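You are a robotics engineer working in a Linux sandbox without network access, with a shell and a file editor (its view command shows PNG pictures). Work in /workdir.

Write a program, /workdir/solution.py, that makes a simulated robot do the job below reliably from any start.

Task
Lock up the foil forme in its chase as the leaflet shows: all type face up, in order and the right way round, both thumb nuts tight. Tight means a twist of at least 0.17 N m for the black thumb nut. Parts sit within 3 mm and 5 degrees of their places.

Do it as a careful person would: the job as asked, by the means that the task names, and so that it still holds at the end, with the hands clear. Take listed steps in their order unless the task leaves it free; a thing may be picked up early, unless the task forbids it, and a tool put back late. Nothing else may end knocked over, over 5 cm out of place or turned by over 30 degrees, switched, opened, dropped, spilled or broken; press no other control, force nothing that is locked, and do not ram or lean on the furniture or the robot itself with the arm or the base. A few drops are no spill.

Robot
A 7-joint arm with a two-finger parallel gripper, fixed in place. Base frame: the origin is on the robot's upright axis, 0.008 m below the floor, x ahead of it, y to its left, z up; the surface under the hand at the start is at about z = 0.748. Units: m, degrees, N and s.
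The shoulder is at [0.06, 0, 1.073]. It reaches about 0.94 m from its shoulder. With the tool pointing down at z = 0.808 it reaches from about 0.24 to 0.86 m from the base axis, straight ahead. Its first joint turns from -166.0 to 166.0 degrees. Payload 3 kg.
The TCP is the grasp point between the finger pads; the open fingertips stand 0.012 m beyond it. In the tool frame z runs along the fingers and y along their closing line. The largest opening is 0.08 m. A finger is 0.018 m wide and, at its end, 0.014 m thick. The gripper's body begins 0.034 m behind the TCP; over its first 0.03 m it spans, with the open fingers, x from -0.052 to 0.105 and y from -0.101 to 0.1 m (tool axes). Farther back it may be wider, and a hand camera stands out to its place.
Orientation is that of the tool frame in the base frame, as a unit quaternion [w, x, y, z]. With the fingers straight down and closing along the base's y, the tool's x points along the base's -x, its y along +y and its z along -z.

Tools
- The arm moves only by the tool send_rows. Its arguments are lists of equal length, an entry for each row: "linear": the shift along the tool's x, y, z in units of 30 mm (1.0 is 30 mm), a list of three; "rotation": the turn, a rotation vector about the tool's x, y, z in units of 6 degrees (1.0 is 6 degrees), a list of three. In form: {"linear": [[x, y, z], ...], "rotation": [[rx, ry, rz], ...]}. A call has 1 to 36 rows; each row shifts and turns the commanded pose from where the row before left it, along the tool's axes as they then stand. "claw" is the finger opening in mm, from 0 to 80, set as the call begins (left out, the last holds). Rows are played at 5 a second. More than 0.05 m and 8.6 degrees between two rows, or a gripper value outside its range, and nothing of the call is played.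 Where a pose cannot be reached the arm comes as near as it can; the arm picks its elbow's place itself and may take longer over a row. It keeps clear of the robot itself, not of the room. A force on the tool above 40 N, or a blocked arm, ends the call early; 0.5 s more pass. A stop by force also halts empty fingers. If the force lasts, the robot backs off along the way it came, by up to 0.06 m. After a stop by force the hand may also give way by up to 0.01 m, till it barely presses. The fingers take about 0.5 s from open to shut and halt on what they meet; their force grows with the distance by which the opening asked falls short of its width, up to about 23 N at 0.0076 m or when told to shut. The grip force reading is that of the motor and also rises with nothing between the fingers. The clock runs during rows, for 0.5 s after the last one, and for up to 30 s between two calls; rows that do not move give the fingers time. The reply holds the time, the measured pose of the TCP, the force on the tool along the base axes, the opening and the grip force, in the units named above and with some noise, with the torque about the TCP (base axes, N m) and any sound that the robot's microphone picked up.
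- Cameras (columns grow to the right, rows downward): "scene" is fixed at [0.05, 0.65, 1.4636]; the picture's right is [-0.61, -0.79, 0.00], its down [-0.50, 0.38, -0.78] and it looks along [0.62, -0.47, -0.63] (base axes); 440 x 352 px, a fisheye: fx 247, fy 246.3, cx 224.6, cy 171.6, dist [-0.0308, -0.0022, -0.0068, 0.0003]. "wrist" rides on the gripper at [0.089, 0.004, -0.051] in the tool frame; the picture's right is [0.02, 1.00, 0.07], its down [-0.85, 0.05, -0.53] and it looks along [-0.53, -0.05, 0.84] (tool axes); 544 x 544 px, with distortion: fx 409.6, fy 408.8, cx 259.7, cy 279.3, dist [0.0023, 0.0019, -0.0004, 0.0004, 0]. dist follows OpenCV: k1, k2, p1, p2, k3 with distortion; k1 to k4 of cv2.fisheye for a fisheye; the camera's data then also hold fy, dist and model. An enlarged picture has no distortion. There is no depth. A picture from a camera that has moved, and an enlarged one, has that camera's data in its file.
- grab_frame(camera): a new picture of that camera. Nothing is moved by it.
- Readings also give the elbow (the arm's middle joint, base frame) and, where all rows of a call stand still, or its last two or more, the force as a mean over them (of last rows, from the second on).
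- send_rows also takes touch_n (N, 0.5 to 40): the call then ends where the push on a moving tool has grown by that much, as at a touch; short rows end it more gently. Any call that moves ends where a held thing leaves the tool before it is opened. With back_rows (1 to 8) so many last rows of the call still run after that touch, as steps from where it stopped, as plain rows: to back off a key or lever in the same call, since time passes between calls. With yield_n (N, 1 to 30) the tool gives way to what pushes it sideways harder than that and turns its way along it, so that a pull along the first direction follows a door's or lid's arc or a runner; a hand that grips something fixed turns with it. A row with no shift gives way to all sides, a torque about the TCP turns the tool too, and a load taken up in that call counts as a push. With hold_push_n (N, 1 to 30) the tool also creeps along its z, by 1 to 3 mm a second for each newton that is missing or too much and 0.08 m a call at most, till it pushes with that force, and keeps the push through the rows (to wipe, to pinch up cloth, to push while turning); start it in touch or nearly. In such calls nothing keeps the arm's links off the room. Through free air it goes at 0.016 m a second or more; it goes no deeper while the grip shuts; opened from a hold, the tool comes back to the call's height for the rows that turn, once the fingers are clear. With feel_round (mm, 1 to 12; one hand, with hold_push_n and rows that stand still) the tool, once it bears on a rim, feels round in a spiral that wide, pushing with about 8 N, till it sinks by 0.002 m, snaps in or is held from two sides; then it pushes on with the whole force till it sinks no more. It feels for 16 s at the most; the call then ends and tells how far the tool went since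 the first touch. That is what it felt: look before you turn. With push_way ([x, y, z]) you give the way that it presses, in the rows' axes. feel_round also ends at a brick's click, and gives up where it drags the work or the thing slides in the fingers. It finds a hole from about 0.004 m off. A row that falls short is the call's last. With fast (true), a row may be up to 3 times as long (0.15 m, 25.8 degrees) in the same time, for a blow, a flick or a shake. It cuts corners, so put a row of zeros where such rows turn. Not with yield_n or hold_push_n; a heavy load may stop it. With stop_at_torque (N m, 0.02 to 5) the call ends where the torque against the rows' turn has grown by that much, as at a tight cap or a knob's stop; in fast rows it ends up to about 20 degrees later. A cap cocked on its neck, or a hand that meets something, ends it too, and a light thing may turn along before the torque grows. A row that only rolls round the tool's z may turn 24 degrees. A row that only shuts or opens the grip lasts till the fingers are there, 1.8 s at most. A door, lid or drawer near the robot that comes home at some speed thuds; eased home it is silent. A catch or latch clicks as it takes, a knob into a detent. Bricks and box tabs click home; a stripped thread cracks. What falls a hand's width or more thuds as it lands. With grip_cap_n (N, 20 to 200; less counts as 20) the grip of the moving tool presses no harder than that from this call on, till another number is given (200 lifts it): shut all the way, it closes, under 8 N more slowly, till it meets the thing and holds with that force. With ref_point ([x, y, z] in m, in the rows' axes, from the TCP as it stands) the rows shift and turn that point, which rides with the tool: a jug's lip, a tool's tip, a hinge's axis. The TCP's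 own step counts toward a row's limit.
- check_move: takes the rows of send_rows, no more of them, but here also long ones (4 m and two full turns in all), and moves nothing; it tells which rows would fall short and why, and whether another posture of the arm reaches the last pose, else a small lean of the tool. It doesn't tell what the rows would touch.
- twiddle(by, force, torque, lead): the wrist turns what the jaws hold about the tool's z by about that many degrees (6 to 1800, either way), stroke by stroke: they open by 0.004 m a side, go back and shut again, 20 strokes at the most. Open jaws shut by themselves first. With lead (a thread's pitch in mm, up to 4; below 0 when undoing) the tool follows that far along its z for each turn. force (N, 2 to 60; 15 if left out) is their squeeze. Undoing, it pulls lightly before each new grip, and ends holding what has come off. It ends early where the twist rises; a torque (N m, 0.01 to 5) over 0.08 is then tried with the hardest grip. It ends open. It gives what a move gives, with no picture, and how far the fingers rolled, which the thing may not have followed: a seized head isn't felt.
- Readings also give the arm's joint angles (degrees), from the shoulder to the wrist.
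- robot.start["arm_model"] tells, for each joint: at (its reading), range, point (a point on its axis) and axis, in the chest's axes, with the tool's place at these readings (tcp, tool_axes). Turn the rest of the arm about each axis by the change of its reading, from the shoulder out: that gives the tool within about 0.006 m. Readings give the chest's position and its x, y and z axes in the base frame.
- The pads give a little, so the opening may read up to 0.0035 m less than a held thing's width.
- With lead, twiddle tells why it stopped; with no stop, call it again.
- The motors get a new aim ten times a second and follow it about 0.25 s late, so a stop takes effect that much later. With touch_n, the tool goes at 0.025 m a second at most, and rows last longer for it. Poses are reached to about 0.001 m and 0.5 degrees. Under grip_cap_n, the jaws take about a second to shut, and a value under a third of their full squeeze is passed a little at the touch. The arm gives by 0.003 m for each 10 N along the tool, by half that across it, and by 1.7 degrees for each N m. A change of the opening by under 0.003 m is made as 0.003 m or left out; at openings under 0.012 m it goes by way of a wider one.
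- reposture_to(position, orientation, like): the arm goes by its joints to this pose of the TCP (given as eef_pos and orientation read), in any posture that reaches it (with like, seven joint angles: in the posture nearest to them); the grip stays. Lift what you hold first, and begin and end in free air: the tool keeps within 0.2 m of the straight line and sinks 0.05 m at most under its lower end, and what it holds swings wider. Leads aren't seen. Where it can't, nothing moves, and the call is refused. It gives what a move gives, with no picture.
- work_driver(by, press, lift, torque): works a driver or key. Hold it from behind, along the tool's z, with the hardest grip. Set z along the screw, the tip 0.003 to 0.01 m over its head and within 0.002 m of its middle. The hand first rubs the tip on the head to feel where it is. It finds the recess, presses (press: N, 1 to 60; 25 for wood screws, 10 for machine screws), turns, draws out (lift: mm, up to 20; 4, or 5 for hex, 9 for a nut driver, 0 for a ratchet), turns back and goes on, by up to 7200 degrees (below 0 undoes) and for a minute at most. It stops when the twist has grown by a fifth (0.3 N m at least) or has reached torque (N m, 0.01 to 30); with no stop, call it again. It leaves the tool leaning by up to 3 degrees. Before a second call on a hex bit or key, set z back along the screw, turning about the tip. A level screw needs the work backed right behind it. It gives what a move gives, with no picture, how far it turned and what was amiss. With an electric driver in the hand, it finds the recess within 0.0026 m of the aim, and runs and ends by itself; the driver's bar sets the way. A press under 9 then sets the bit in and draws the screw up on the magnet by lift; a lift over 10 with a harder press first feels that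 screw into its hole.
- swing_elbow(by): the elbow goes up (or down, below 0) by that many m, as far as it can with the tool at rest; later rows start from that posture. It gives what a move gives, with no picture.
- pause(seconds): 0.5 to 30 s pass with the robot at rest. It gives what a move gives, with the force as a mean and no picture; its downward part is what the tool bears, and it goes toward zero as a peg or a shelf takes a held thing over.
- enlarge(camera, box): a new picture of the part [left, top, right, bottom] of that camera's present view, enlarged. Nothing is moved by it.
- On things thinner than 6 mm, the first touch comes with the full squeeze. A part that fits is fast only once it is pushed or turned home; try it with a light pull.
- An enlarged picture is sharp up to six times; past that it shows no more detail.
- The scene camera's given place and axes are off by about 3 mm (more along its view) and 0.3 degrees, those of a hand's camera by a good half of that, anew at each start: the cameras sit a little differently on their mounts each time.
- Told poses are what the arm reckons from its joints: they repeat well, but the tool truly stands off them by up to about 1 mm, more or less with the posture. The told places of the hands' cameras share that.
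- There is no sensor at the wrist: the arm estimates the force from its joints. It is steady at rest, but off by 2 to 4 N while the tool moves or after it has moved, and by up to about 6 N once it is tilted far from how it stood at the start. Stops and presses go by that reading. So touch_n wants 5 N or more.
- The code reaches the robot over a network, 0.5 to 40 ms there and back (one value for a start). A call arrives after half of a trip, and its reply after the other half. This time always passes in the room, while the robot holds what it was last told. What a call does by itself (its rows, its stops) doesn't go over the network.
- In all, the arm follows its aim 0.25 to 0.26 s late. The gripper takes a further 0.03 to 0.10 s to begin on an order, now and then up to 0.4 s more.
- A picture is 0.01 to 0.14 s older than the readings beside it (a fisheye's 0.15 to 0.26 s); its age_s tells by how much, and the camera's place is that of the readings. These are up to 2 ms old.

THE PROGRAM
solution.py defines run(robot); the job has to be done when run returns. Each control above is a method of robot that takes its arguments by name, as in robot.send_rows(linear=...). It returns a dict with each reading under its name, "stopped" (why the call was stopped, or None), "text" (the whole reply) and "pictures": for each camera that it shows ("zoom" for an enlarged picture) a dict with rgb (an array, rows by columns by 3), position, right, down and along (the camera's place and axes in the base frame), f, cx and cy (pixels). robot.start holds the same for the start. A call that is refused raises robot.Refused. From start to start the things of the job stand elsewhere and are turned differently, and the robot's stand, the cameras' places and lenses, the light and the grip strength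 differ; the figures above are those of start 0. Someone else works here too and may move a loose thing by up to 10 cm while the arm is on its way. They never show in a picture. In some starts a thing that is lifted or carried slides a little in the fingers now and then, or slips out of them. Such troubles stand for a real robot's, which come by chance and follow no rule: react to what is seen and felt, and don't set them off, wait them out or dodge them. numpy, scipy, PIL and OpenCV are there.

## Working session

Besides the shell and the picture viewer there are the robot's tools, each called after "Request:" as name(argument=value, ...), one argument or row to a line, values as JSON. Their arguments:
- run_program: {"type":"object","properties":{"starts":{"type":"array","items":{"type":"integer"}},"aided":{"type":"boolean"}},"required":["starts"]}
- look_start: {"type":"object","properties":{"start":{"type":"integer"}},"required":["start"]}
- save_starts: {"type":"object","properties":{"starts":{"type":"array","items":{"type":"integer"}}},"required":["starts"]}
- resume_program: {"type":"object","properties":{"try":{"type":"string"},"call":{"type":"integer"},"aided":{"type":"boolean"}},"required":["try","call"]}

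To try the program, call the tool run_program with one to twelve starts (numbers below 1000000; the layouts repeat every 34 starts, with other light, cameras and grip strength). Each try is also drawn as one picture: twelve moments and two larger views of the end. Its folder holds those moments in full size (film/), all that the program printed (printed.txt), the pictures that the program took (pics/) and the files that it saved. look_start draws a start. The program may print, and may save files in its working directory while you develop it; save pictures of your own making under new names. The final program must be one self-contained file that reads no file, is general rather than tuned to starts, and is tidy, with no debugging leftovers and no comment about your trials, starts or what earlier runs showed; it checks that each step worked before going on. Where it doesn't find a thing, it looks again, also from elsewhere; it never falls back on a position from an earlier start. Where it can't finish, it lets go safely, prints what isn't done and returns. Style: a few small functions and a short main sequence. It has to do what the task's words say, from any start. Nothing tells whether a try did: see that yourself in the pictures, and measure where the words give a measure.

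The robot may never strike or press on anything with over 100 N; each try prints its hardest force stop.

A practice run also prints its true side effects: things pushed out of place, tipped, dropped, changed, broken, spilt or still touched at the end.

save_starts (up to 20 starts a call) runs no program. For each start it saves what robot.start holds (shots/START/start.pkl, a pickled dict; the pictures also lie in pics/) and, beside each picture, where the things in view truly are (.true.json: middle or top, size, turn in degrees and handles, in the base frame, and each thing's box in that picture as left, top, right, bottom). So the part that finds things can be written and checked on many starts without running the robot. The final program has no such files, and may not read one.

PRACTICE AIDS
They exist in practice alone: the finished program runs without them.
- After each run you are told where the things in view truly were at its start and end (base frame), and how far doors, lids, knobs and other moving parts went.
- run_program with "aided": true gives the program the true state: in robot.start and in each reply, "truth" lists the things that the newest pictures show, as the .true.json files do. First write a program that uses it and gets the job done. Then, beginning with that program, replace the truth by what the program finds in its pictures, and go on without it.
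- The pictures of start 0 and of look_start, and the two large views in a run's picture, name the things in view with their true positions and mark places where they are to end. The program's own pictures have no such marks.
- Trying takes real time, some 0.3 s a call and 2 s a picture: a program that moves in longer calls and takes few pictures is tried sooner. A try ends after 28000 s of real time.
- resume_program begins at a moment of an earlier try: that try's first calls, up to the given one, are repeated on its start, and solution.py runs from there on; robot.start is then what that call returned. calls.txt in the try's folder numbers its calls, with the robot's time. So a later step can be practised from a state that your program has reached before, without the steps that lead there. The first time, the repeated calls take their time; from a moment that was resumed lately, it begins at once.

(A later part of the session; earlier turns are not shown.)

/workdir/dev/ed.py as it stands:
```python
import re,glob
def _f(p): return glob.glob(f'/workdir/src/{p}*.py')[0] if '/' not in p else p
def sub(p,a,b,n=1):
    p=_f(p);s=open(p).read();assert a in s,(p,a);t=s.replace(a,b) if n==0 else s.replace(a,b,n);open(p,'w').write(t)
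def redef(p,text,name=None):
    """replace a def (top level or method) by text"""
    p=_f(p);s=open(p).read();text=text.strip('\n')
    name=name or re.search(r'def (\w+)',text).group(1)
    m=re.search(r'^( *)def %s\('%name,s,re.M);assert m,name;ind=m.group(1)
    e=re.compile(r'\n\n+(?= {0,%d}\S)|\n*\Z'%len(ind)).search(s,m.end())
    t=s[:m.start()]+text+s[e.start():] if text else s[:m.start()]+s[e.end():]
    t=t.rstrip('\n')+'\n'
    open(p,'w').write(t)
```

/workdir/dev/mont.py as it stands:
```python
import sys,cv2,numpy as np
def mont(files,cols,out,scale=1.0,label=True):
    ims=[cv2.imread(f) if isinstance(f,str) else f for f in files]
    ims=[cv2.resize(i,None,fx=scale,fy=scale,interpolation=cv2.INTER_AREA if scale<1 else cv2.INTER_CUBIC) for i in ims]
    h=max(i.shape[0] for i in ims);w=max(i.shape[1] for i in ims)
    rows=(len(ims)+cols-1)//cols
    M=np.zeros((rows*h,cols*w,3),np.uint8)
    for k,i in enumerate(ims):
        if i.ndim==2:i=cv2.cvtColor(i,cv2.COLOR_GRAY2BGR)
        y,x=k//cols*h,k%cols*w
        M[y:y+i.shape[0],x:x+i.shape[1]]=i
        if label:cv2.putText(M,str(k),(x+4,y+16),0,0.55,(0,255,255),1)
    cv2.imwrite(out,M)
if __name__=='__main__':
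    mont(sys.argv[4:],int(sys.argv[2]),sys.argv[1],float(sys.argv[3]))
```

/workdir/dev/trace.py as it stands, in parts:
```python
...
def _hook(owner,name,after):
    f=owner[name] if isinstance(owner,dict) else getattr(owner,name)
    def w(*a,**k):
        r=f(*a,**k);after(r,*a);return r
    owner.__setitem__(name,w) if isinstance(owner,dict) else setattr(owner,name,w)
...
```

```bash
cd /workdir && cat dev/trace.py dev/x1.py dev/lib.py dev/sim.py dev/rep.py
```

```text
import pickle as _pk, time as _time, traceback as _tb
np.set_printoptions(precision=2,suppress=True,linewidth=200)
_LOG=[None]
def note(*a):
    if _LOG[0] is None: _LOG[0]=open('trace.txt','w')
    print(*a,file=_LOG[0],flush=True)
class Traced:
    def __init__(s,r): s.r=r;s.start=r.start;s.Refused=r.Refused;s.n=0;s.truth=r.start.get('truth')
    def __getattr__(s,name):
        def f(**k):
            o={a:b for a,b in k.items() if a not in('linear','rotation','like','orientation','position','camera')}
            who='/'.join(x.name for x in _tb.extract_stack()[:-1] if x.name not in('run','_run_module_as_main','_run_code','<module>','f','play','w','_run','main','<listcomp>','sp','rc','set_part','move'))[-60:]
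            try: x=getattr(s.r,name)(**k)
            except s.Refused as e: note('  REFUSED',name,who,o,str(e)[:300]);raise
            s.n+=1
            for p in x.get('pictures',{}).values(): p['n']=s.n
            if x.get('truth'): s.truth=x['truth']
            if 'eef_pos' in x and name not in('grab_frame','enlarge'):
                note(' ',s.n,name[:4],who,len(k.get('linear',[])),o or '',np.array(x['eef_pos'])*1e3,'F',np.round(x['force'],1),'T %.2f w %.1f g %.0f'%(x['torque'][2],x['gripper_width']*1e3,x['grasp_force']),'q',np.round(x['joint angles']).astype(int),'STOP '+str(x['stopped'])[11:70] if x['stopped'] else '',*[f'SOUND {v}' for a,v in x.items() if 'sound' in a or 'heard' in a])
                if name=='twiddle' or 'feel_round' in k or 'hold_push_n' in k: note('   ',{a:b for a,b in x.items() if a not in('text','truth','pictures','eef_pos','orientation','force','joint angles','elbow','chest position','chest axes','gripper_width','grasp_force')})
            else: note(' ',s.n,name,who,o or '')
            return x
        return f
def _kind(n): return [k for k in ('chase','reglet','green','red','rule','quoin','nut','peace','level','enter','exit','flower','seven','two','nought','') if k in n][0]
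def _tt(t): return Thing(np.array(t['centre'][:2]+[t['foot_top_z'][0]]),turn('z',t['yaw']),_kind(t['name']),t['foot_top_z'][1]-t['foot_top_z'][0])
def true(robot,kind,near=None):
    L=[_tt(t) for t in robot.truth or [] if _kind(t['name'])==kind]
    if not L: return None
    return L[0] if near is None else min(L,key=lambda t:np.linalg.norm(t.pos-near))
def _d(a,b):
    if a is None or b is None: return 'None'
    return '%s %.1f'%(b.local(a.pos)/MM,wrap(a.yaw-b.yaw,SYMMETRY.get(getattr(b,'kind',''),360)))
def _hook(owner,name,after):
    f=owner[name] if isinstance(owner,dict) else getattr(owner,name)
    def w(*a,**k):
        r=f(*a,**k);after(r,*a);return r
    owner.__setitem__(name,w) if isinstance(owner,dict) else setattr(owner,name,w)
_F=[]
def _fit(r,views,thing,*a):
    who=_tb.extract_stack()[-3].name
    if R_[0] and who!='settle':
        if not _F: _F.append(open('fits.pkl','wb'))
        T=lambda t:(t.pos,t.rot,t.kind,t.score);v=views[0]
        _pk.dump(dict(who=who,pic={k:x for k,x in v.picture.items() if k!='rgb'},eye=v.eye,axes=v.axes,fingers=[T(f) for f in v.fingers],guess=T(thing),got=T(r),others=[T(o) for o in (a[1] if len(a)>1 else [])]),_F[0]);_F[0].flush()
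    if R_[0] and _tb.extract_stack()[-3].name in('see','see_chase'):
        t=true(R_[0],r.kind,r.pos);note('fit',r.kind,'%.2f'%r.score,'moved',_d(r,thing),'vs true',_d(r,t))
_S=[None]
def _grip(r,bench):
    h=bench.arm.pose;t=true(R_[0],r.kind,h.pos);o=bench.held;who=_tb.extract_stack()[-3].name
    def d(n,o): return '%s %.1f'%((n.pos-o.pos)[::2]/MM,Rotation.from_matrix(n.rot@o.rot.T).as_rotvec(degrees=True)[1])
    if who=='pick': _S[0]=r;return
    note('HELD',r.kind,'%.2f %.2f'%(_S[0].score,r.score),'first',d(_S[0],o),'diff',d(r,_S[0]),'true',None if t is None or np.linalg.norm(t.pos-h.pos)>.09 else (h.local(t.pos)-o.pos)/MM)
R_=[None]
def save(bench,name):
    T=lambda t:t and (t.pos,t.rot,t.kind,t.score)
    _pk.dump(dict(n=R_[0].n,err=bench.arm.camera_error,chase=T(bench.chase),held=T(bench.held),loose=[T(t) for t in bench.loose],set=[T(t) for t in bench.set],rest={k:v for k,v in vars(bench).items() if k in('table','white','tall','area','surveys')}),open(name,'wb'))
def restore(arm,name):
    D=_pk.load(open(name,'rb'));b=Bench.__new__(Bench);b.arm=arm;arm.camera_error=D['err'];b.surveys=1;vars(b).update(D['rest']);b.held=D.get('held') and Thing(*D['held'])
    b.chase=Thing(*D['chase']);b.loose=[Thing(*t) for t in D['loose']];b.set=[Thing(*t) for t in D['set']];return b
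def traced(robot):
    R_[0]=Traced(robot);G=globals();_hook(G,'fit',_fit);_hook(G,'in_fingers',_grip)
    def init(s,m): Exception.__init__(s,m);note('TROUBLE',R_[0].n,'/'.join(x.name for x in _tb.extract_stack()[-5:-1] if x.name not in('w','sp','set_part','run')),m[:170].replace('the arm was stopped on its way: stopped in ',''))
    Trouble.__init__=init
    _hook(Bench,'survey',lambda r,b:note('SURVEY',R_[0].n,len(b.loose)+len(b.set),[k for k in {p.kind for p in PLACES} if sum(p.kind==k for p in PLACES)!=sum(p.kind==k for p in b.loose+b.set)],[(t.kind,b.chase.local(t.pos)/MM) for t in b.loose if t.pos[2]>b.table+.002]))
    _hook(G,'plan_move',lambda r,b,o,p,g:r and note('PLAN move',p.kind))
    _hook(G,'plan_drag',lambda r,b,o,p,g:r and note('PLAN drag',p.kind))
    f=G['set_part']
    def sp(bench,i):
        save(bench,f'b{i}.pkl');note('=====',i,PLACES[i].kind,R_[0].n,bench.arm.state['t']);f(bench,i);note('SET',i,PLACES[i].kind,_d(bench.set[i],PLACES[i]))
    G['set_part']=sp
    g=G['recover']
    def rc(bench,*a): save(bench,f'r{R_[0].n}.pkl');R_[0].r.grab_frame(camera='wrist');R_[0].n+=1;return g(bench,*a)
    G['recover']=rc
    return R_[0]
_run=run
def run(robot):
    try: _run(traced(robot));note('END')
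    except Exception: note('CRASH',_tb.format_exc()[-600:])
import glob as _g,json as _j
def mine(robot,name='b0.pkl',runs='*'):
    f=robot.start['pictures']['wrist']['f']
    for d in sorted(_g.glob(f'/workdir/runs/{runs}/{name}'))[::-1]:
        d=d[:-len(name)]
        if abs(_j.load(open(sorted(_g.glob(d+'pics/*wrist.json'))[0]))['f']-f)<1e-6: return int(d.split('start')[1][:-1]),d+name
def dump(views): return [(v.picture,v.eye,v.axes,[(t.pos,t.rot,t.kind) for t in v.fingers]) for v in views]
def drop(bench,kind,target,rng,tilt):
    arm=bench.arm
    for part in [p for p in bench.loose if p.kind==kind]:
        plan=plan_pick(bench,bench.obstacles(part),part,[(g,part) for g in any_grips(part)[:4]])
        if plan: break
    else: return None
    pick(bench,*plan[:3])
    for k in range(50):
        pose=Pose(target*[1,1,0]+(bench.table+.061)*UP,tool_down(rng.uniform(0,360),-tilt))
        if bench.room(bench.tall,pose,WIDEST)>.015 and (pose@bench.held).distance(bench.tall[bench.tall[:,2]<bench.table+.07]).min()>.01: break
        target=target-.003*level(arm.bearing(target))
    bench.travel(pose);hint=pose@bench.held;arm.claw(arm.gap+.006);bench.held=None;arm.go(pose.shifted(.08*UP));arm.claw(WIDEST);return hint
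def run(robot):
    s,f=mine(robot);robot=traced(robot);arm=Arm(robot);bench=restore(arm,f);rng=np.random.default_rng(s)
    try:
        if s in(3,6):
            lay_in(bench,fetch(bench,PLACES[16]));place=PLACES[18];start_nut(bench,fetch(bench,place))
            pose,arc=free_stroke(bench,place);pose=pose.shifted(.002*UP);arm.go(pose)
            def probe(t,tag):
                arm.claw(0);st=arm.play([pose.slid(0,0,a) for a in np.arange(2,43,2)],stop_at_torque=t);note('REP',tag,t,st,'%.0f'%wrap(pose.yaw-arm.pose.yaw));arm.claw(.034);arm.go(pose)
            def tw(t,tag):
                arm.state=robot.twiddle(by=60,force=60,torque=t);note('REP tw',tag,t,arm.state['stopped'],arm.state['fingers rolled'],arm.state['strokes'],'%.0f'%wrap(pose.yaw-arm.pose.yaw));arm.go(pose)
            for t in(.15,.15,.2,.2,.2,.25,.25): probe(t,'free')
            for t in(.15,.2,.2): tw(t,'free')
            for k in range(int(1800/arc)+1): arm.claw(0);arm.move(pose.slid(0,0,arc));arm.claw(.034);arm.go(pose)
            for t in(.2,.2,.25,.25,.3,.3,.35,.35,.4,.5): probe(t,'seated')
            for t in(.17,.2,.25,.3,.4): tw(t,'seated')
            arm.go(pose.shifted(.1*UP));return
        for i in range(5): set_part(bench,i)
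        out=[];T=lambda t:(t.pos,t.rot,t.kind)
        spots=[bench.chase.world(np.array([x,y,0])*MM) for x,y in rng.permutation([(-50,25),(107,-30),(-107,-50),(30,-95),(60,85),(0,-25)])]
        kinds=list(rng.permutation(['two','quoin','nut','flower','exit']))+[['green','rule','reglet'][s%3],'seven',['rule','green'][s%3==1],'nought']
        for k,kind in enumerate(kinds):
            try:
                hint=drop(bench,kind,spots[k] if k<6 else [p for p in bench.loose if p.kind==kind][0].pos,rng,rng.choice([0,50]) if kind in TYPE else 0)
                if hint is None: continue
                a=bench.circle(hint.pos*[1,1,0]+(bench.table+.015)*UP+np.r_[rng.uniform(-.03,.03,2),0],.28,0)
                t=[t for t in robot.truth if _kind(t['name'])==kind and np.linalg.norm(np.array(t['centre'])-hint.pos)<.09];c=np.array(t[0]['centre']) if t else hint.pos*[1,1,0]+(bench.table+.02)*UP
                b=bench.circle(c,.22,15,hint.shifted(c-hint.middle).corners(.03))
                out.append(dict(hint=T(hint),a=dump(a),b=dump(b),true=t,known=[T(t) for t in bench.things()],chase=T(bench.chase),white=bench.white));_pk.dump(out,open('drops.pkl','wb'))
            except Trouble: arm.claw(arm.gap+.006);bench.held=None
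    except Exception: note('CRASH',_tb.format_exc()[-500:])
import glob,pickle,sys,time,os
sys.path.insert(0,'/workdir/dev')
from mont import mont
for _f in sorted(glob.glob('/workdir/src/*.py')): exec(compile(open(_f).read(),_f,'exec'))
np.set_printoptions(precision=2,suppress=True,linewidth=170)
STARTS=[0,1,2,3,4,5,6,7,8,9,10,11,13]
def load(s): return pickle.load(open(glob.glob(f'/workdir/runs/00[78]_start{s}/log.pkl')[0],'rb'))
def kind(n): return [k for k in ('chase','reglet','green','red','rule','quoin','nut','peace','level','enter','exit','flower','seven','two','nought','') if k in n][0]
def tthing(t): return Thing(np.array(t['centre'][:2]+[t['foot_top_z'][0]]),turn('z',t['yaw']),kind(t['name']))
def mk(l,err=np.zeros(6)): return View(l['pic'],err,finger_blocks(Pose(l['pos'],l['rot']),l['gap']))
def draw(v,things,sc=1,col=(0,255,0)):
    im=cv2.resize(v.picture['rgb'][...,::-1].copy(),None,fx=sc,fy=sc,interpolation=cv2.INTER_CUBIC)
    for t in things:
        p=t.world(outline(t,v.eye)[0]);p=p[v.sees(p)]
        for u in (v.project(p)+.5)*sc-.5: cv2.circle(im,tuple(int(x) for x in np.round(u*16)),12,col,-1,cv2.LINE_AA,4)
    return im
STARTS2=[0,1,2,3,5,8,12,14,15,16,17,19]
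def load2(s):
    D=pickle.load(open(f'/workdir/runs/009_start{s}/log.pkl','rb'))
    for k in('calib','survey','out'): D[k]=[View(p,D['err'],[Thing(*f,'finger') for f in F]) for p,F in D[k]]
    D['chase']=Thing(*D['c'][2][:2],'chase');return D

import json
def fits(run,who=None,kinds=None):
    d=glob.glob(f'/workdir/runs/{run}')[0];f=open(d+'/fits.pkl','rb');J=[(j,json.load(open(j))) for j in sorted(glob.glob(d+'/pics/*.json'))]
    while True:
        try: e=pickle.load(f)
        except EOFError: return
        if who and e['who'] not in who.split() or kinds and e['got'][2] not in kinds.split(): continue
        p=e['pic'];j=min(J,key=lambda j:np.abs(np.array(j[1]['position'])-p['position']).sum()+np.abs(np.array(j[1]['along'])-p['along']).sum()+abs(j[1]['f']-p['f'])*1e-3+1e-6*abs(int(os.path.basename(j[0]).split('_')[0])-p['n']))[0]
        v=View(dict(p,rgb=cv2.imread(j[:-4]+'png')[...,::-1].copy()),np.zeros(6),[Thing(*t) for t in e['fingers']]);v.eye=e['eye'];v.axes=e['axes']
        yield v,Thing(*e['guess']),Thing(*e['got']),[Thing(*t) for t in e['others']]
# offline dry run of the planner on surveyed benches
import os;os.environ['OPENBLAS_NUM_THREADS']='1'
exec(open('/workdir/dev/lib.py').read())
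import traceback
class R:
    class Refused(Exception): pass
class FA(Arm):
    def __init__(s):
        s.robot=R;s.shoulder=np.array([.06,0,1.073]);s.p=Pose(np.array([.48,.04,1.05]),tool_down(0));s.state=dict(gripper_width=.08,stopped=None,torque=[0,0,0]);s.t=0;s.bad=set()
        s.mount=Pose(np.array([.089,.004,-.051]),np.array([[.02,1,.07],[-.85,.05,-.53],[-.53,-.05,.84]]).T)
    pose=property(lambda s:s.p)
    def lift_elbow(s): pass
    def play(s,poses,**o):
        if 'claw' in o: s.state['gripper_width']=o['claw']*MM;s.state['torque']=[0,0,.3*(o['claw']==0)]
        who=[x.name for x in traceback.extract_stack() if x.name not in('play','move','go','touch','claw','w')][-2:]
        for p in poses:
            if not s.reaches(p) and (s.wrist(p)[1]>.719 or not -205<s.wrist(p)[0]<115): s.bad.add('REACH:'+'/'.join(who))
            if hand_clearance(s.b.tall,p,s.gap)<0: s.bad.add('BOARD:'+'/'.join(who))
            if Rotation.from_matrix(s.p.rot.T@p.rot).magnitude()>np.radians(8.5): s.bad.add('STEP')
            s.p=Pose(p.pos,p.rot)
        s.t+=.2*len(poses)+.5
        return who[-1]=='start_nut' and 'touch_n' in o
    def touch(s,pose,way,**k): s.move(pose,step=.003);return True
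holds=lambda *a:True
in_fingers=lambda b:b.held
def bench_of(s):
    b=Bench.__new__(Bench);b.arm=FA();b.arm.b=b;b.set=[];b.held=None
    f=sorted(glob.glob(f'/workdir/runs/*_start{s}/b0.pkl'))
    if f:
        D=pickle.load(open(f[-1],'rb'));vars(b).update(D['rest']);b.chase=Thing(*D['chase']);b.loose=[Thing(*t) for t in D['loose']]
    else:
        b.chase=load2(s)['chase'];b.table=b.chase.pos[2];b.tall=pickle.load(open('dev/obs.pkl','rb'))[s]
        b.loose=agreed([Thing(t[1],t[2],t[0],t[3]) for o in pickle.load(open('dev/det3.pkl','rb'))[s] for t in o],[p.kind for p in PLACES])
        b.area=Delaunay(np.vstack([t.corners()[:,:2] for t in b.loose+[b.chase]]))
    b.see=lambda p,o=():p;b.see_chase=b.seek_chase=lambda:None;return b
EV=[]
def spy(name,f):
    g=globals()[name]
    def w(*a,**k):
        r=g(*a,**k);x=f(r,*a)
        if x: EV.append(x)
        return r
    globals()[name]=w
tilt=lambda p:np.degrees(np.arccos(min(1,-p.rot[2,2])))
spy('plan_move',lambda r,b,o,p,g:r and 'move(%s t%.0f o%.0f %.0fmm)'%(p.kind,tilt(r[1]),r[1].pos[0]/MM,np.linalg.norm(r[3].pos-p.pos)/MM))
spy('plan_drag',lambda r,b,o,p,g:r and 'drag(%s t%.0f %.0fmm)'%(p.kind,tilt(r[0]),np.linalg.norm(r[1])/MM))
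spy('free_stroke',lambda r,*a:r[1]<150 and 'arc%d'%r[1])
def one(s):
    b=bench_of(s);out=[];t0=time.time();n=len(b.loose)
    for i,place in enumerate(PLACES):
        EV.clear();b.arm.bad=set()
        try:
            (start_nut if place.kind=='nut' else lay_in)(b,fetch(b,place))
            if place.kind=='nut': tighten(b,place)
            seat(b,i)
            if place.kind not in('green','nut','quoin'):
                try: push_home(b,i,LEFT)
                except Trouble: EV.append('noleft')
        except Trouble as e:
            EV.append('FAIL '+str(e)[-32:]);b.held=None
        del b.set[i:];b.set.append(place)
        if EV or b.arm.bad: out.append(f'{i}:'+' '.join(EV+sorted(b.arm.bad)))
    return f's{s} n{n} t{b.arm.t:.0f} cpu{time.time()-t0:.0f} '+' | '.join(out)
if __name__=='__main__':
    import multiprocessing as mp
    with mp.Pool(2) as P:
        for x in P.imap(one,[int(a) for a in sys.argv[1:]]): print(x)
import sys,glob,re
for d in sorted(glob.glob(f'/workdir/runs/{sys.argv[1]}_start*'),key=lambda d:int(d.split('start')[1])):
    L=open(d+'/trace.txt').read().split('\n');S=[l for l in L if l.startswith('SET')]
    m=max([(sum(float(x)**2 for x in re.search(r'\[(.*)\]',l).group(1).split())**.5,l.split()[1]) for l in S],default=(0,''))
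    print(d.split('_')[-1],'set',len(S),'worst %.1f@%s'%m);i=''
    for k,l in enumerate(L):
        if l.startswith('====='): i=l.split()[1]
        if re.match('TROUBLE|PLAN|  REFUSED',l) or l.startswith('SURVEY') and not l.endswith('20 [] []'): print('   ',i,l[:int(sys.argv[2]) if sys.argv[2:] else 130].replace('TROUBLE','!'))
        if 'SOUND' in l: print('   ',i,l.split()[0],l[l.index('SOUND'):][:60])
        if l.startswith('CRASH'): print('\n'.join(L[k:])[-400:])
```

```bash
cd /workdir && python - <<'EOF'
exec(open('/workdir/dev/ed.py').read())
p='/workdir/dev/trace.py'
sub(p,";_hook(G,'in_fingers',_grip)","")
s=open(p).read();a=s.index('_S=[None]');b=s.index('R_=[None]');open(p,'w').write(s[:a]+s[b:])
sub(p,"T=lambda t:(t.pos,t.rot,t.kind,t.score);v","T=lambda t:(t.pos,t.rot,t.kind,t.score,t.lie);v")
sub(p,"T=lambda t:t and (t.pos,t.rot,t.kind,t.score)","T=lambda t:t and (t.pos,t.rot,t.kind,t.score,t.lie)")
EOF
time python dev/sim.py 0 2 6 7 8 12 16; cat src/*.py dev/trace.py dev/x1.py > solution.py; python -c "import ast;ast.parse(open('solution.py').read())"
```

```text
s0 n20 t1473 cpu4 8:move(seven t30 o0 89mm) | 11:move(two t0 o0 122mm)
s2 n20 t1391 cpu7 12:move(flower t0 o0 89mm) | 15:FAIL ere is no room to take the green
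s6 n20 t1442 cpu3 
s7 n20 t1441 cpu3 11:move(two t0 o0 22mm) | 15:drag(green t0 30mm)
s8 n20 t1426 cpu5 0:drag(red t15 30mm)
s12 n20 t1438 cpu13 6:drag(reglet t30 60mm) REACH:pick/travel | 13:drag(rule t15 70mm)
s16 n20 t1480 cpu6 6:move(reglet t0 o-58 108mm) | 13:drag(rule t30 50mm)
real	0m24.056s
user	0m40.545s
sys	0m1.057s
```

Request:
run_program(
  starts=[0,1,2,3,5,6,7,8],
  aided=true,
)

```text
start 0: the program ran to its end; ended at 681 s after 414 calls; force stops 0; side effects: none; picture: runs/025_start0/film.png
truly, at the start (base frame, m): steel chase middle [0.563, 0.357, 0.761], turned -51.0 degrees; red head furniture middle [0.762, -0.006, 0.754], turned -69.0 degrees; beech reglet middle [0.795, 0.272, 0.754], turned -33.0 degrees; green furniture middle [0.221, 0.766, 0.754], turned 96.0 degrees; green furniture middle [0.522, 0.61, 0.754], turned 104.0 degrees; brass rule middle [0.428, 0.738, 0.759], turned -111.0 degrees; brass rule middle [0.499, 0.178, 0.759], turned -55.0 degrees; peace character type middle [0.277, 0.485, 0.759], turned -17.0 degrees; level character type middle [0.742, 0.191, 0.759], turned 62.0 degrees; enter character type middle [0.658, 0.187, 0.759], turned 59.0 degrees; exit character type middle [0.298, 0.573, 0.759], turned 110.0 degrees; flower ornament middle [0.357, 0.622, 0.759], turned 134.0 degrees; figure seven type middle [0.899, 0.131, 0.759], turned 159.0 degrees; figure two type middle [0.707, 0.429, 0.759], turned 149.0 degrees; figure nought type middle [0.378, 0.443, 0.759], turned -56.0 degrees; figure two type middle [0.578, 0.138, 0.759], turned 143.0 degrees
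truly, at the end (base frame, m): steel chase middle [0.563, 0.357, 0.761], turned -51.0 degrees; red head furniture middle [0.607, 0.429, 0.762], turned 129.0 degrees; beech reglet middle [0.795, 0.272, 0.754], turned -33.0 degrees; green furniture middle [0.221, 0.766, 0.754], turned 96.0 degrees; green furniture middle [0.522, 0.61, 0.754], turned 104.0 degrees; brass rule middle [0.596, 0.419, 0.767], turned -51.0 degrees; brass rule middle [0.499, 0.178, 0.759], turned -55.0 degrees; peace character type middle [0.543, 0.446, 0.767], turned -51.0 degrees; level character type middle [0.566, 0.418, 0.767], turned -51.0 degrees; enter character type middle [0.634, 0.224, 0.766], turned 19.0 degrees; exit character type middle [0.298, 0.573, 0.759], turned 110.0 degrees; flower ornament middle [0.357, 0.622, 0.759], turned 134.0 degrees; figure two type middle [0.707, 0.429, 0.759], turned 149.0 degrees; figure nought type middle [0.378, 0.443, 0.759], turned -56.0 degrees; figure two type middle [0.578, 0.138, 0.759], turned 143.0 degrees; flower ornament middle [0.459, 0.596, 0.759], turned 157.0 degrees

start 1: the program ran to its end; ended at 910 s after 521 calls; force stops 0; side effects: none; picture: runs/025_start1/film.png
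truly, at the start (base frame, m): steel chase middle [0.491, 0.403, 0.754], turned 57.0 degrees; red head furniture middle [0.081, 0.671, 0.747], turned 26.0 degrees; beech reglet middle [0.69, -0.039, 0.747], turned -136.0 degrees; green furniture middle [0.425, 0.636, 0.747], turned 124.0 degrees; green furniture middle [0.766, 0.274, 0.747], turned -50.0 degrees; brass rule middle [0.257, 0.665, 0.753], turned 135.0 degrees; brass rule middle [0.684, 0.223, 0.753], turned -56.0 degrees; peace character type middle [0.19, 0.431, 0.753], turned -22.0 degrees; level character type middle [0.171, 0.59, 0.753], turned 164.0 degrees; enter character type middle [0.592, 0.135, 0.753], turned 139.0 degrees; exit character type middle [0.282, 0.486, 0.753], turned -50.0 degrees; flower ornament middle [0.539, 0.012, 0.753], turned -158.0 degrees; figure seven type middle [0.548, 0.188, 0.753], turned 141.0 degrees; figure two type middle [0.276, 0.555, 0.753], turned 79.0 degrees; figure nought type middle [0.575, 0.04, 0.753], turned -135.0 degrees; flower ornament middle [0.487, 0.128, 0.753], turned -85.0 degrees
truly, at the end (base frame, m): steel chase middle [0.491, 0.403, 0.754], turned 57.0 degrees; red head furniture middle [0.41, 0.422, 0.755], turned 57.0 degrees; beech reglet middle [0.69, -0.039, 0.747], turned -136.0 degrees; brass rule middle [0.257, 0.665, 0.753], turned 135.0 degrees; brass rule middle [0.422, 0.414, 0.761], turned -123.0 degrees; peace character type middle [0.413, 0.356, 0.761], turned 57.0 degrees; level character type middle [0.433, 0.386, 0.761], turned 57.0 degrees; enter character type middle [0.452, 0.416, 0.761], turned 57.0 degrees; exit character type middle [0.467, 0.328, 0.767], turned 34.0 degrees; flower ornament middle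 [0.539, 0.012, 0.753], turned -158.0 degrees; figure seven type middle [0.551, 0.188, 0.753], turned -47.0 degrees; figure nought type middle [0.57, 0.036, 0.753], turned -2.0 degrees; flower ornament middle [0.449, 0.242, 0.753], turned -104.0 degrees; wedge quoin middle [0.334, 0.297, 0.747], turned -119.0 degrees; black thumb nut middle [0.38, 0.255, 0.746], turned -11.0 degrees; layout chart middle [0.893, 0.393, 0.874], turned -53.0 degrees

start 2: the program ran to its end; ended at 956 s after 550 calls; force stops 0; side effects: none; picture: runs/025_start2/film.png
truly, at the start (base frame, m): steel chase middle [0.585, 0.116, 0.76], turned -81.0 degrees; red head furniture middle [0.673, -0.25, 0.753], turned -55.0 degrees; beech reglet middle [0.542, -0.377, 0.753], turned -79.0 degrees; green furniture middle [0.666, 0.646, 0.753], turned 134.0 degrees; green furniture middle [0.515, 0.631, 0.753], turned 2.0 degrees; brass rule middle [0.681, 0.304, 0.759], turned -175.0 degrees; brass rule middle [0.463, -0.08, 0.759], turned 152.0 degrees; peace character type middle [0.703, 0.454, 0.759], turned -33.0 degrees; level character type middle [0.545, -0.172, 0.759], turned -52.0 degrees; enter character type middle [0.424, 0.354, 0.759], turned -56.0 degrees; exit character type middle [0.665, -0.111, 0.759], turned 30.0 degrees; flower ornament middle [0.42, 0.18, 0.759], turned -166.0 degrees; figure seven type middle [0.602, 0.459, 0.759], turned -125.0 degrees; figure two type middle [0.427, -0.344, 0.759], turned 94.0 degrees; figure nought type middle [0.477, -0.146, 0.759], turned 16.0 degrees; figure two type middle [0.533, 0.373, 0.759], turned 152.0 degrees
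truly, at the end (base frame, m): steel chase middle [0.585, 0.116, 0.76], turned -81.0 degrees; red head furniture middle [0.658, 0.157, 0.761], turned -81.0 degrees; beech reglet middle [0.573, 0.008, 0.771], turned -12.0 degrees; green furniture middle [0.666, 0.646, 0.753], turned 134.0 degrees; green furniture middle [0.515, 0.631, 0.753], turned 2.0 degrees; brass rule middle [0.643, 0.154, 0.767], turned 99.0 degrees; brass rule middle [0.467, -0.082, 0.753], turned -118.0 degrees; peace character type middle [0.611, 0.204, 0.767], turned -81.0 degrees; level character type middle [0.617, 0.168, 0.767], turned -80.0 degrees; enter character type middle [0.623, 0.132, 0.767], turned -81.0 degrees; exit character type middle [0.501, 0.257, 0.765], turned -43.0 degrees; flower ornament middle [0.669, 0.061, 0.771], turned -172.0 degrees; figure seven type middle [0.603, 0.46, 0.759], turned 38.0 degrees; figure nought type middle [0.477, -0.146, 0.759], turned 16.0 degrees; figure two type middle [0.561, 0.114, 0.767], turned 47.0 degrees; flower ornament middle [0.468, 0.316, 0.759], turned 70.0 degrees

start 3: the program ran to its end; ended at 40 s after 21 calls; force stops 0; side effects: none; picture: runs/025_start3/film.png
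truly, at the start (base frame, m): steel chase middle [0.597, 0.232, 0.756], turned -65.0 degrees; red head furniture middle [0.597, 0.584, 0.749], turned 69.0 degrees; beech reglet middle [0.406, 0.693, 0.749], turned 164.0 degrees; green furniture middle [0.788, -0.097, 0.749], turned -71.0 degrees; green furniture middle [0.685, -0.254, 0.749], turned -10.0 degrees; brass rule middle [0.534, 0.435, 0.755], turned -55.0 degrees; brass rule middle [0.517, -0.111, 0.755], turned -170.0 degrees; peace character type middle [0.453, 0.518, 0.755], turned -61.0 degrees; level character type middle [0.635, -0.101, 0.755], turned 170.0 degrees; enter character type middle [0.575, -0.275, 0.755], turned 144.0 degrees; exit character type middle [0.709, -0.124, 0.755], turned -86.0 degrees; flower ornament middle [0.627, -0.037, 0.755], turned -168.0 degrees; figure seven type middle [0.458, 0.332, 0.755], turned 59.0 degrees; figure two type middle [0.589, -0.155, 0.755], turned -23.0 degrees; figure nought type middle [0.456, 0.403, 0.755], turned -89.0 degrees; figure two type middle [0.314, 0.511, 0.755], turned 115.0 degrees
truly, at the end (base frame, m): steel chase middle [0.597, 0.232, 0.756], turned -65.0 degrees; beech reglet middle [0.406, 0.693, 0.749], turned 164.0 degrees; green furniture middle [0.788, -0.097, 0.749], turned -71.0 degrees; green furniture middle [0.685, -0.254, 0.749], turned -10.0 degrees; brass rule middle [0.517, -0.111, 0.755], turned -170.0 degrees; level character type middle [0.635, -0.101, 0.755], turned 170.0 degrees; enter character type middle [0.575, -0.275, 0.755], turned 144.0 degrees; exit character type middle [0.709, -0.124, 0.755], turned -86.0 degrees; flower ornament middle [0.627, -0.037, 0.755], turned -168.0 degrees; figure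 two type middle [0.589, -0.155, 0.755], turned -23.0 degrees; wedge quoin middle [0.39, 0.269, 0.749], turned 120.0 degrees; wedge quoin middle [0.52, 0.227, 0.757], turned 114.0 degrees; black thumb nut middle [0.478, 0.102, 0.748], turned -37.0 degrees

start 5: the program ran to its end; ended at 663 s after 358 calls; force stops 0; side effects: none; picture: runs/025_start5/film.png
truly, at the start (base frame, m): steel chase middle [0.408, 0.523, 0.752], turned -124.0 degrees; red head furniture middle [0.031, 0.722, 0.745], turned -37.0 degrees; beech reglet middle [0.635, 0.467, 0.745], turned -49.0 degrees; green furniture middle [-0.034, 0.642, 0.745], turned 175.0 degrees; green furniture middle [0.728, 0.19, 0.745], turned -134.0 degrees; brass rule middle [0.224, 0.779, 0.751], turned 119.0 degrees; brass rule middle [0.591, 0.066, 0.751], turned -44.0 degrees; peace character type middle [0.618, 0.215, 0.751], turned -163.0 degrees; level character type middle [0.691, 0.234, 0.751], turned -57.0 degrees; enter character type middle [0.476, 0.2, 0.751], turned 8.0 degrees; exit character type middle [0.216, 0.443, 0.751], turned 164.0 degrees; flower ornament middle [0.759, 0.324, 0.751], turned -115.0 degrees; figure seven type middle [0.173, 0.666, 0.751], turned 68.0 degrees; figure two type middle [0.214, 0.594, 0.751], turned 44.0 degrees; figure nought type middle [0.107, 0.608, 0.751], turned -131.0 degrees; figure two type middle [0.544, 0.31, 0.751], turned 3.0 degrees
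truly, at the end (base frame, m): steel chase middle [0.408, 0.523, 0.752], turned -124.0 degrees; red head furniture middle [0.49, 0.502, 0.753], turned 56.0 degrees; beech reglet middle [0.635, 0.467, 0.745], turned -49.0 degrees; green furniture middle [-0.034, 0.642, 0.745], turned 175.0 degrees; green furniture middle [0.728, 0.19, 0.745], turned -134.0 degrees; brass rule middle [0.224, 0.774, 0.751], turned 5.0 degrees; brass rule middle [0.477, 0.51, 0.759], turned 56.0 degrees; peace character type middle [0.487, 0.569, 0.759], turned -124.0 degrees; level character type middle [0.467, 0.539, 0.759], turned -124.0 degrees; enter character type middle [0.447, 0.508, 0.759], turned -124.0 degrees; exit character type middle [0.323, 0.45, 0.769], turned 17.0 degrees; flower ornament middle [0.275, 0.559, 0.753], turned 131.0 degrees; figure seven type middle [0.173, 0.662, 0.751], turned 73.0 degrees; figure two type middle [0.418, 0.42, 0.762], turned 82.0 degrees; figure nought type middle [0.107, 0.608, 0.751], turned -133.0 degrees; figure two type middle [0.544, 0.31, 0.751], turned 3.0 degrees

start 6: the program ran to its end; ended at 18 s after 9 calls; force stops 0; side effects: none; picture: runs/025_start6/film.png
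truly, at the start (base frame, m): steel chase middle [0.522, 0.367, 0.746], turned -48.0 degrees; red head furniture middle [0.868, 0.073, 0.739], turned 133.0 degrees; beech reglet middle [0.275, 0.782, 0.739], turned -117.0 degrees; green furniture middle [0.523, 0.6, 0.739], turned 29.0 degrees; green furniture middle [0.643, -0.039, 0.739], turned -145.0 degrees; brass rule middle [0.365, 0.677, 0.745], turned -52.0 degrees; brass rule middle [0.647, 0.44, 0.745], turned 122.0 degrees; peace character type middle [0.647, 0.192, 0.745], turned 119.0 degrees; level character type middle [0.189, 0.615, 0.745], turned -171.0 degrees; enter character type middle [0.262, 0.617, 0.745], turned 151.0 degrees; exit character type middle [0.34, 0.572, 0.745], turned -138.0 degrees; flower ornament middle [0.238, 0.461, 0.745], turned -104.0 degrees; figure seven type middle [0.587, 0.21, 0.745], turned -124.0 degrees; figure two type middle [0.337, 0.503, 0.745], turned -172.0 degrees; figure nought type middle [0.606, 0.034, 0.745], turned -163.0 degrees; figure two type middle [0.595, 0.11, 0.745], turned 24.0 degrees
truly, at the end (base frame, m): steel chase middle [0.522, 0.367, 0.746], turned -48.0 degrees; red head furniture middle [0.868, 0.073, 0.739], turned 133.0 degrees; beech reglet middle [0.275, 0.782, 0.739], turned -117.0 degrees; green furniture middle [0.523, 0.6, 0.739], turned 29.0 degrees; brass rule middle [0.365, 0.677, 0.745], turned -52.0 degrees; brass rule middle [0.647, 0.44, 0.745], turned 122.0 degrees; level character type middle [0.189, 0.615, 0.745], turned -171.0 degrees; enter character type middle [0.262, 0.617, 0.745], turned 151.0 degrees; exit character type middle [0.34, 0.572, 0.745], turned -138.0 degrees; flower ornament middle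 [0.238, 0.461, 0.745], turned -104.0 degrees; figure two type middle [0.337, 0.503, 0.745], turned -172.0 degrees; wedge quoin middle [0.399, 0.306, 0.748], turned -81.0 degrees; wedge quoin middle [0.418, 0.227, 0.739], turned -157.0 degrees; black thumb nut middle [0.297, 0.398, 0.738], turned 151.0 degrees

start 7: the program ran to its end; ended at 840 s after 463 calls; force stops 0; side effects: none; picture: runs/025_start7/film.png
truly, at the start (base frame, m): steel chase middle [0.393, 0.407, 0.754], turned -60.0 degrees; red head furniture middle [0.752, 0.17, 0.747], turned -70.0 degrees; beech reglet middle [0.596, -0.053, 0.747], turned -22.0 degrees; green furniture middle [0.483, 0.542, 0.747], turned -70.0 degrees; green furniture middle [0.374, 0.724, 0.747], turned 132.0 degrees; brass rule middle [0.29, 0.671, 0.753], turned 122.0 degrees; brass rule middle [0.608, 0.114, 0.753], turned 114.0 degrees; peace character type middle [0.551, 0.308, 0.753], turned 11.0 degrees; level character type middle [0.519, 0.231, 0.753], turned -144.0 degrees; enter character type middle [0.462, 0.071, 0.753], turned 96.0 degrees; exit character type middle [0.227, 0.613, 0.753], turned -72.0 degrees; flower ornament middle [0.248, 0.549, 0.753], turned 78.0 degrees; figure two type middle [0.673, 0.312, 0.753], turned -129.0 degrees; figure nought type middle [0.423, 0.132, 0.753], turned -16.0 degrees; figure two type middle [0.142, 0.474, 0.753], turned 107.0 degrees; flower ornament middle [0.244, 0.496, 0.753], turned 161.0 degrees
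truly, at the end (base frame, m): steel chase middle [0.393, 0.407, 0.754], turned -60.0 degrees; red head furniture middle [0.447, 0.471, 0.755], turned 120.0 degrees; beech reglet middle [0.596, -0.053, 0.747], turned -22.0 degrees; green furniture middle [0.483, 0.542, 0.747], turned -70.0 degrees; green furniture middle [0.374, 0.724, 0.747], turned 132.0 degrees; brass rule middle [0.326, 0.335, 0.771], turned -175.0 degrees; brass rule middle [0.434, 0.463, 0.761], turned -60.0 degrees; peace character type middle [0.387, 0.498, 0.761], turned -60.0 degrees; level character type middle [0.405, 0.466, 0.761], turned -60.0 degrees; enter character type middle [0.423, 0.434, 0.761], turned -60.0 degrees; exit character type middle [0.326, 0.462, 0.767], turned 78.0 degrees; flower ornament middle [0.492, 0.388, 0.77], turned -150.0 degrees; figure two type middle [0.372, 0.394, 0.761], turned -90.0 degrees; figure nought type middle [0.472, 0.133, 0.753], turned 92.0 degrees; figure two type middle [0.142, 0.474, 0.753], turned 107.0 degrees; flower ornament middle [0.244, 0.496, 0.753], turned 161.0 degrees

start 8: the program ran to its end; ended at 926 s after 503 calls; force stops 0; side effects: none; picture: runs/025_start8/film.png
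truly, at the start (base frame, m): steel chase middle [0.584, 0.452, 0.758], turned 23.0 degrees; red head furniture middle [0.862, 0.213, 0.751], turned -38.0 degrees; beech reglet middle [0.201, 0.768, 0.751], turned -105.0 degrees; green furniture middle [0.511, 0.649, 0.751], turned 128.0 degrees; green furniture middle [0.697, 0.112, 0.751], turned 102.0 degrees; brass rule middle [0.374, 0.648, 0.757], turned -32.0 degrees; brass rule middle [0.813, -0.013, 0.757], turned 86.0 degrees; peace character type middle [0.189, 0.627, 0.757], turned -59.0 degrees; level character type middle [0.669, 0.265, 0.757], turned 112.0 degrees; enter character type middle [0.734, 0.347, 0.757], turned 14.0 degrees; exit character type middle [0.277, 0.584, 0.757], turned 132.0 degrees; flower ornament middle [0.261, 0.453, 0.757], turned -21.0 degrees; figure seven type middle [0.772, 0.199, 0.757], turned -142.0 degrees; figure two type middle [0.553, 0.212, 0.757], turned 151.0 degrees; figure nought type middle [0.345, 0.448, 0.757], turned 124.0 degrees; figure two type middle [0.311, 0.478, 0.757], turned -158.0 degrees
truly, at the end (base frame, m): steel chase middle [0.584, 0.452, 0.758], turned 23.0 degrees; red head furniture middle [0.528, 0.514, 0.759], turned -157.0 degrees; green furniture middle [0.511, 0.649, 0.751], turned 128.0 degrees; brass rule middle [0.374, 0.647, 0.757], turned -145.0 degrees; brass rule middle [0.534, 0.5, 0.765], turned 23.0 degrees; peace character type middle [0.493, 0.457, 0.765], turned 23.0 degrees; level character type middle [0.527, 0.471, 0.765], turned 23.0 degrees; exit character type middle [0.526, 0.374, 0.77], turned 24.0 degrees; figure two type middle [0.553, 0.212, 0.757], turned 151.0 degrees; figure nought type middle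 [0.368, 0.451, 0.757], turned -162.0 degrees; flower ornament middle [0.55, 0.044, 0.757], turned -3.0 degrees; wedge quoin middle [0.399, 0.378, 0.751], turned -72.0 degrees; black thumb nut middle [0.457, 0.133, 0.75], turned 100.0 degrees; leaflet middle [0.694, 0.729, 0.878], turned -50.0 degrees
```

```bash
cd /workdir; python dev/rep.py 025 200; tail -8 runs/025_start3/trace.txt | cut -c1-250; tail -8 runs/025_start6/trace.txt | cut -c1-250
```

```text
start0 set 4 worst 0.9@0
    4 ! 146 fetch/travel/go row 11: the held thing left the tool; the commanded pose is now the measured one
    4 SURVEY 213 19 ['enter'] []
    4 ! 213 fetch no enter is to be seen
    4 SURVEY 280 19 ['enter'] []
    4 ! 280 fetch no enter is to be seen
    4 SURVEY 347 19 ['enter'] []
    4 ! 347 fetch no enter is to be seen
    4 SURVEY 414 19 ['enter'] []
    4 ! 414 fetch no enter is to be seen
    4 ! 414 <module> no enter is to be seen; still to be set: enter, exit, reglet, flower, seven, two, nought, two, flower, rule, green, green, quoin, quoin, nut, nut
                                                                            ~^^^^^^^^^
  File "solution.py", line 1385, in set_part
    raise Trouble(f"{reason}; still to be set: {', '.join(place.kind for place in PLACES[index:])}")
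<run_path>.Trouble: no enter is to be seen; still to be set: enter, exit, reglet, flower, seven, two, nought, two, flower, rule, green, green, quoin, quoin, nut, nut


start1 set 5 worst 0.9@4
    0 ! 8 fetch/pick/go row 5: the held thing left the tool; the commanded pose is now the measured one
    0 ! 55 fetch/pick/go row 5: the held thing left the tool; the commanded pose is now the measured one
    2 ! 187 fetch/pick the fingers missed the peace
    2 PLAN move peace
    4 ! 454 drop/pick/travel/go the arm fell short of its aim
    4 ! 457 drop/pick/travel/go the arm fell short of its aim
    4 ! 460 drop/pick/travel/go the arm fell short of its aim
    4 ! 470 drop/travel/go row 30: the held thing left the tool; the commanded pose is now the measured one
start2 set 5 worst 0.9@3
    0 ! 9 fetch/travel/go row 10: the held thing left the tool; the commanded pose is now the measured one
    4 ! 549 drop/pick/go row 9: the force on the tool changed by as much as was asked; the commanded pose now lies on the row's line, as far along as th
start3 set 0 worst 0.0@
     ! 21 <module>/fetch/pick the fingers missed the nut
ACES[16]));place=PLACES[18];start_nut(bench,fetch(bench,place))
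                                                                           ~~~~~^^^^^^^^^^^^^
  File "solution.py", line 1222, in fetch
    pick(bench, *plan[:3])
    ~~~~^^^^^^^^^^^^^^^^^^
  File "solution.py", line 1076, in pick
    raise Trouble(f"the fingers missed the {part.kind}")
<run_path>.Trouble: the fingers missed the nut


start5 set 5 worst 0.7@4
    4 ! 308 drop/travel/go row 13: the held thing left the tool; the commanded pose is now the measured one
    4 ! 315 drop/pick/go row 6: the held thing left the tool; the commanded pose is now the measured one
    4 ! 357 drop/pick/go row 5: the held thing left the tool; the commanded pose is now the measured one
start6 set 0 worst 0.0@
     ! 9 fetch/travel/go row 9: the held thing left the tool; the commanded pose is now the measured one
~~~~~~~~^^^^^^^^^^^^^^^^^^^^^^^^^^^^^^^^^^^^^^^^^
  File "solution.py", line 913, in travel
    arm.go(*over, goal)
    ~~~~~~^^^^^^^^^^^^^
  File "solution.py", line 669, in go
    raise Trouble(f"the arm was stopped on its way: {self.state['stopped']}")
<run_path>.Trouble: the arm was stopped on its way: stopped in row 9: the held thing left the tool; the commanded pose is now the measured one


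start7 set 5 worst 1.1@3
start8 set 5 worst 1.4@3
    0 PLAN drag red
                                                                           ~~~~~^^^^^^^^^^^^^
  File "solution.py", line 1222, in fetch
    pick(bench, *plan[:3])
    ~~~~^^^^^^^^^^^^^^^^^^
  File "solution.py", line 1076, in pick
    raise Trouble(f"the fingers missed the {part.kind}")
<run_path>.Trouble: the fingers missed the nut

    ~~~~~~~~~~~~^^^^^^^^^^^^^^^^^^^^^^^^^^^^^^^^^^^^^^^^^
  File "solution.py", line 913, in travel
    arm.go(*over, goal)
    ~~~~~~^^^^^^^^^^^^^
  File "solution.py", line 669, in go
    raise Trouble(f"the arm was stopped on its way: {self.state['stopped']}")
<run_path>.Trouble: the arm was stopped on its way: stopped in row 9: the held thing left the tool; the commanded pose is now the measured one
```

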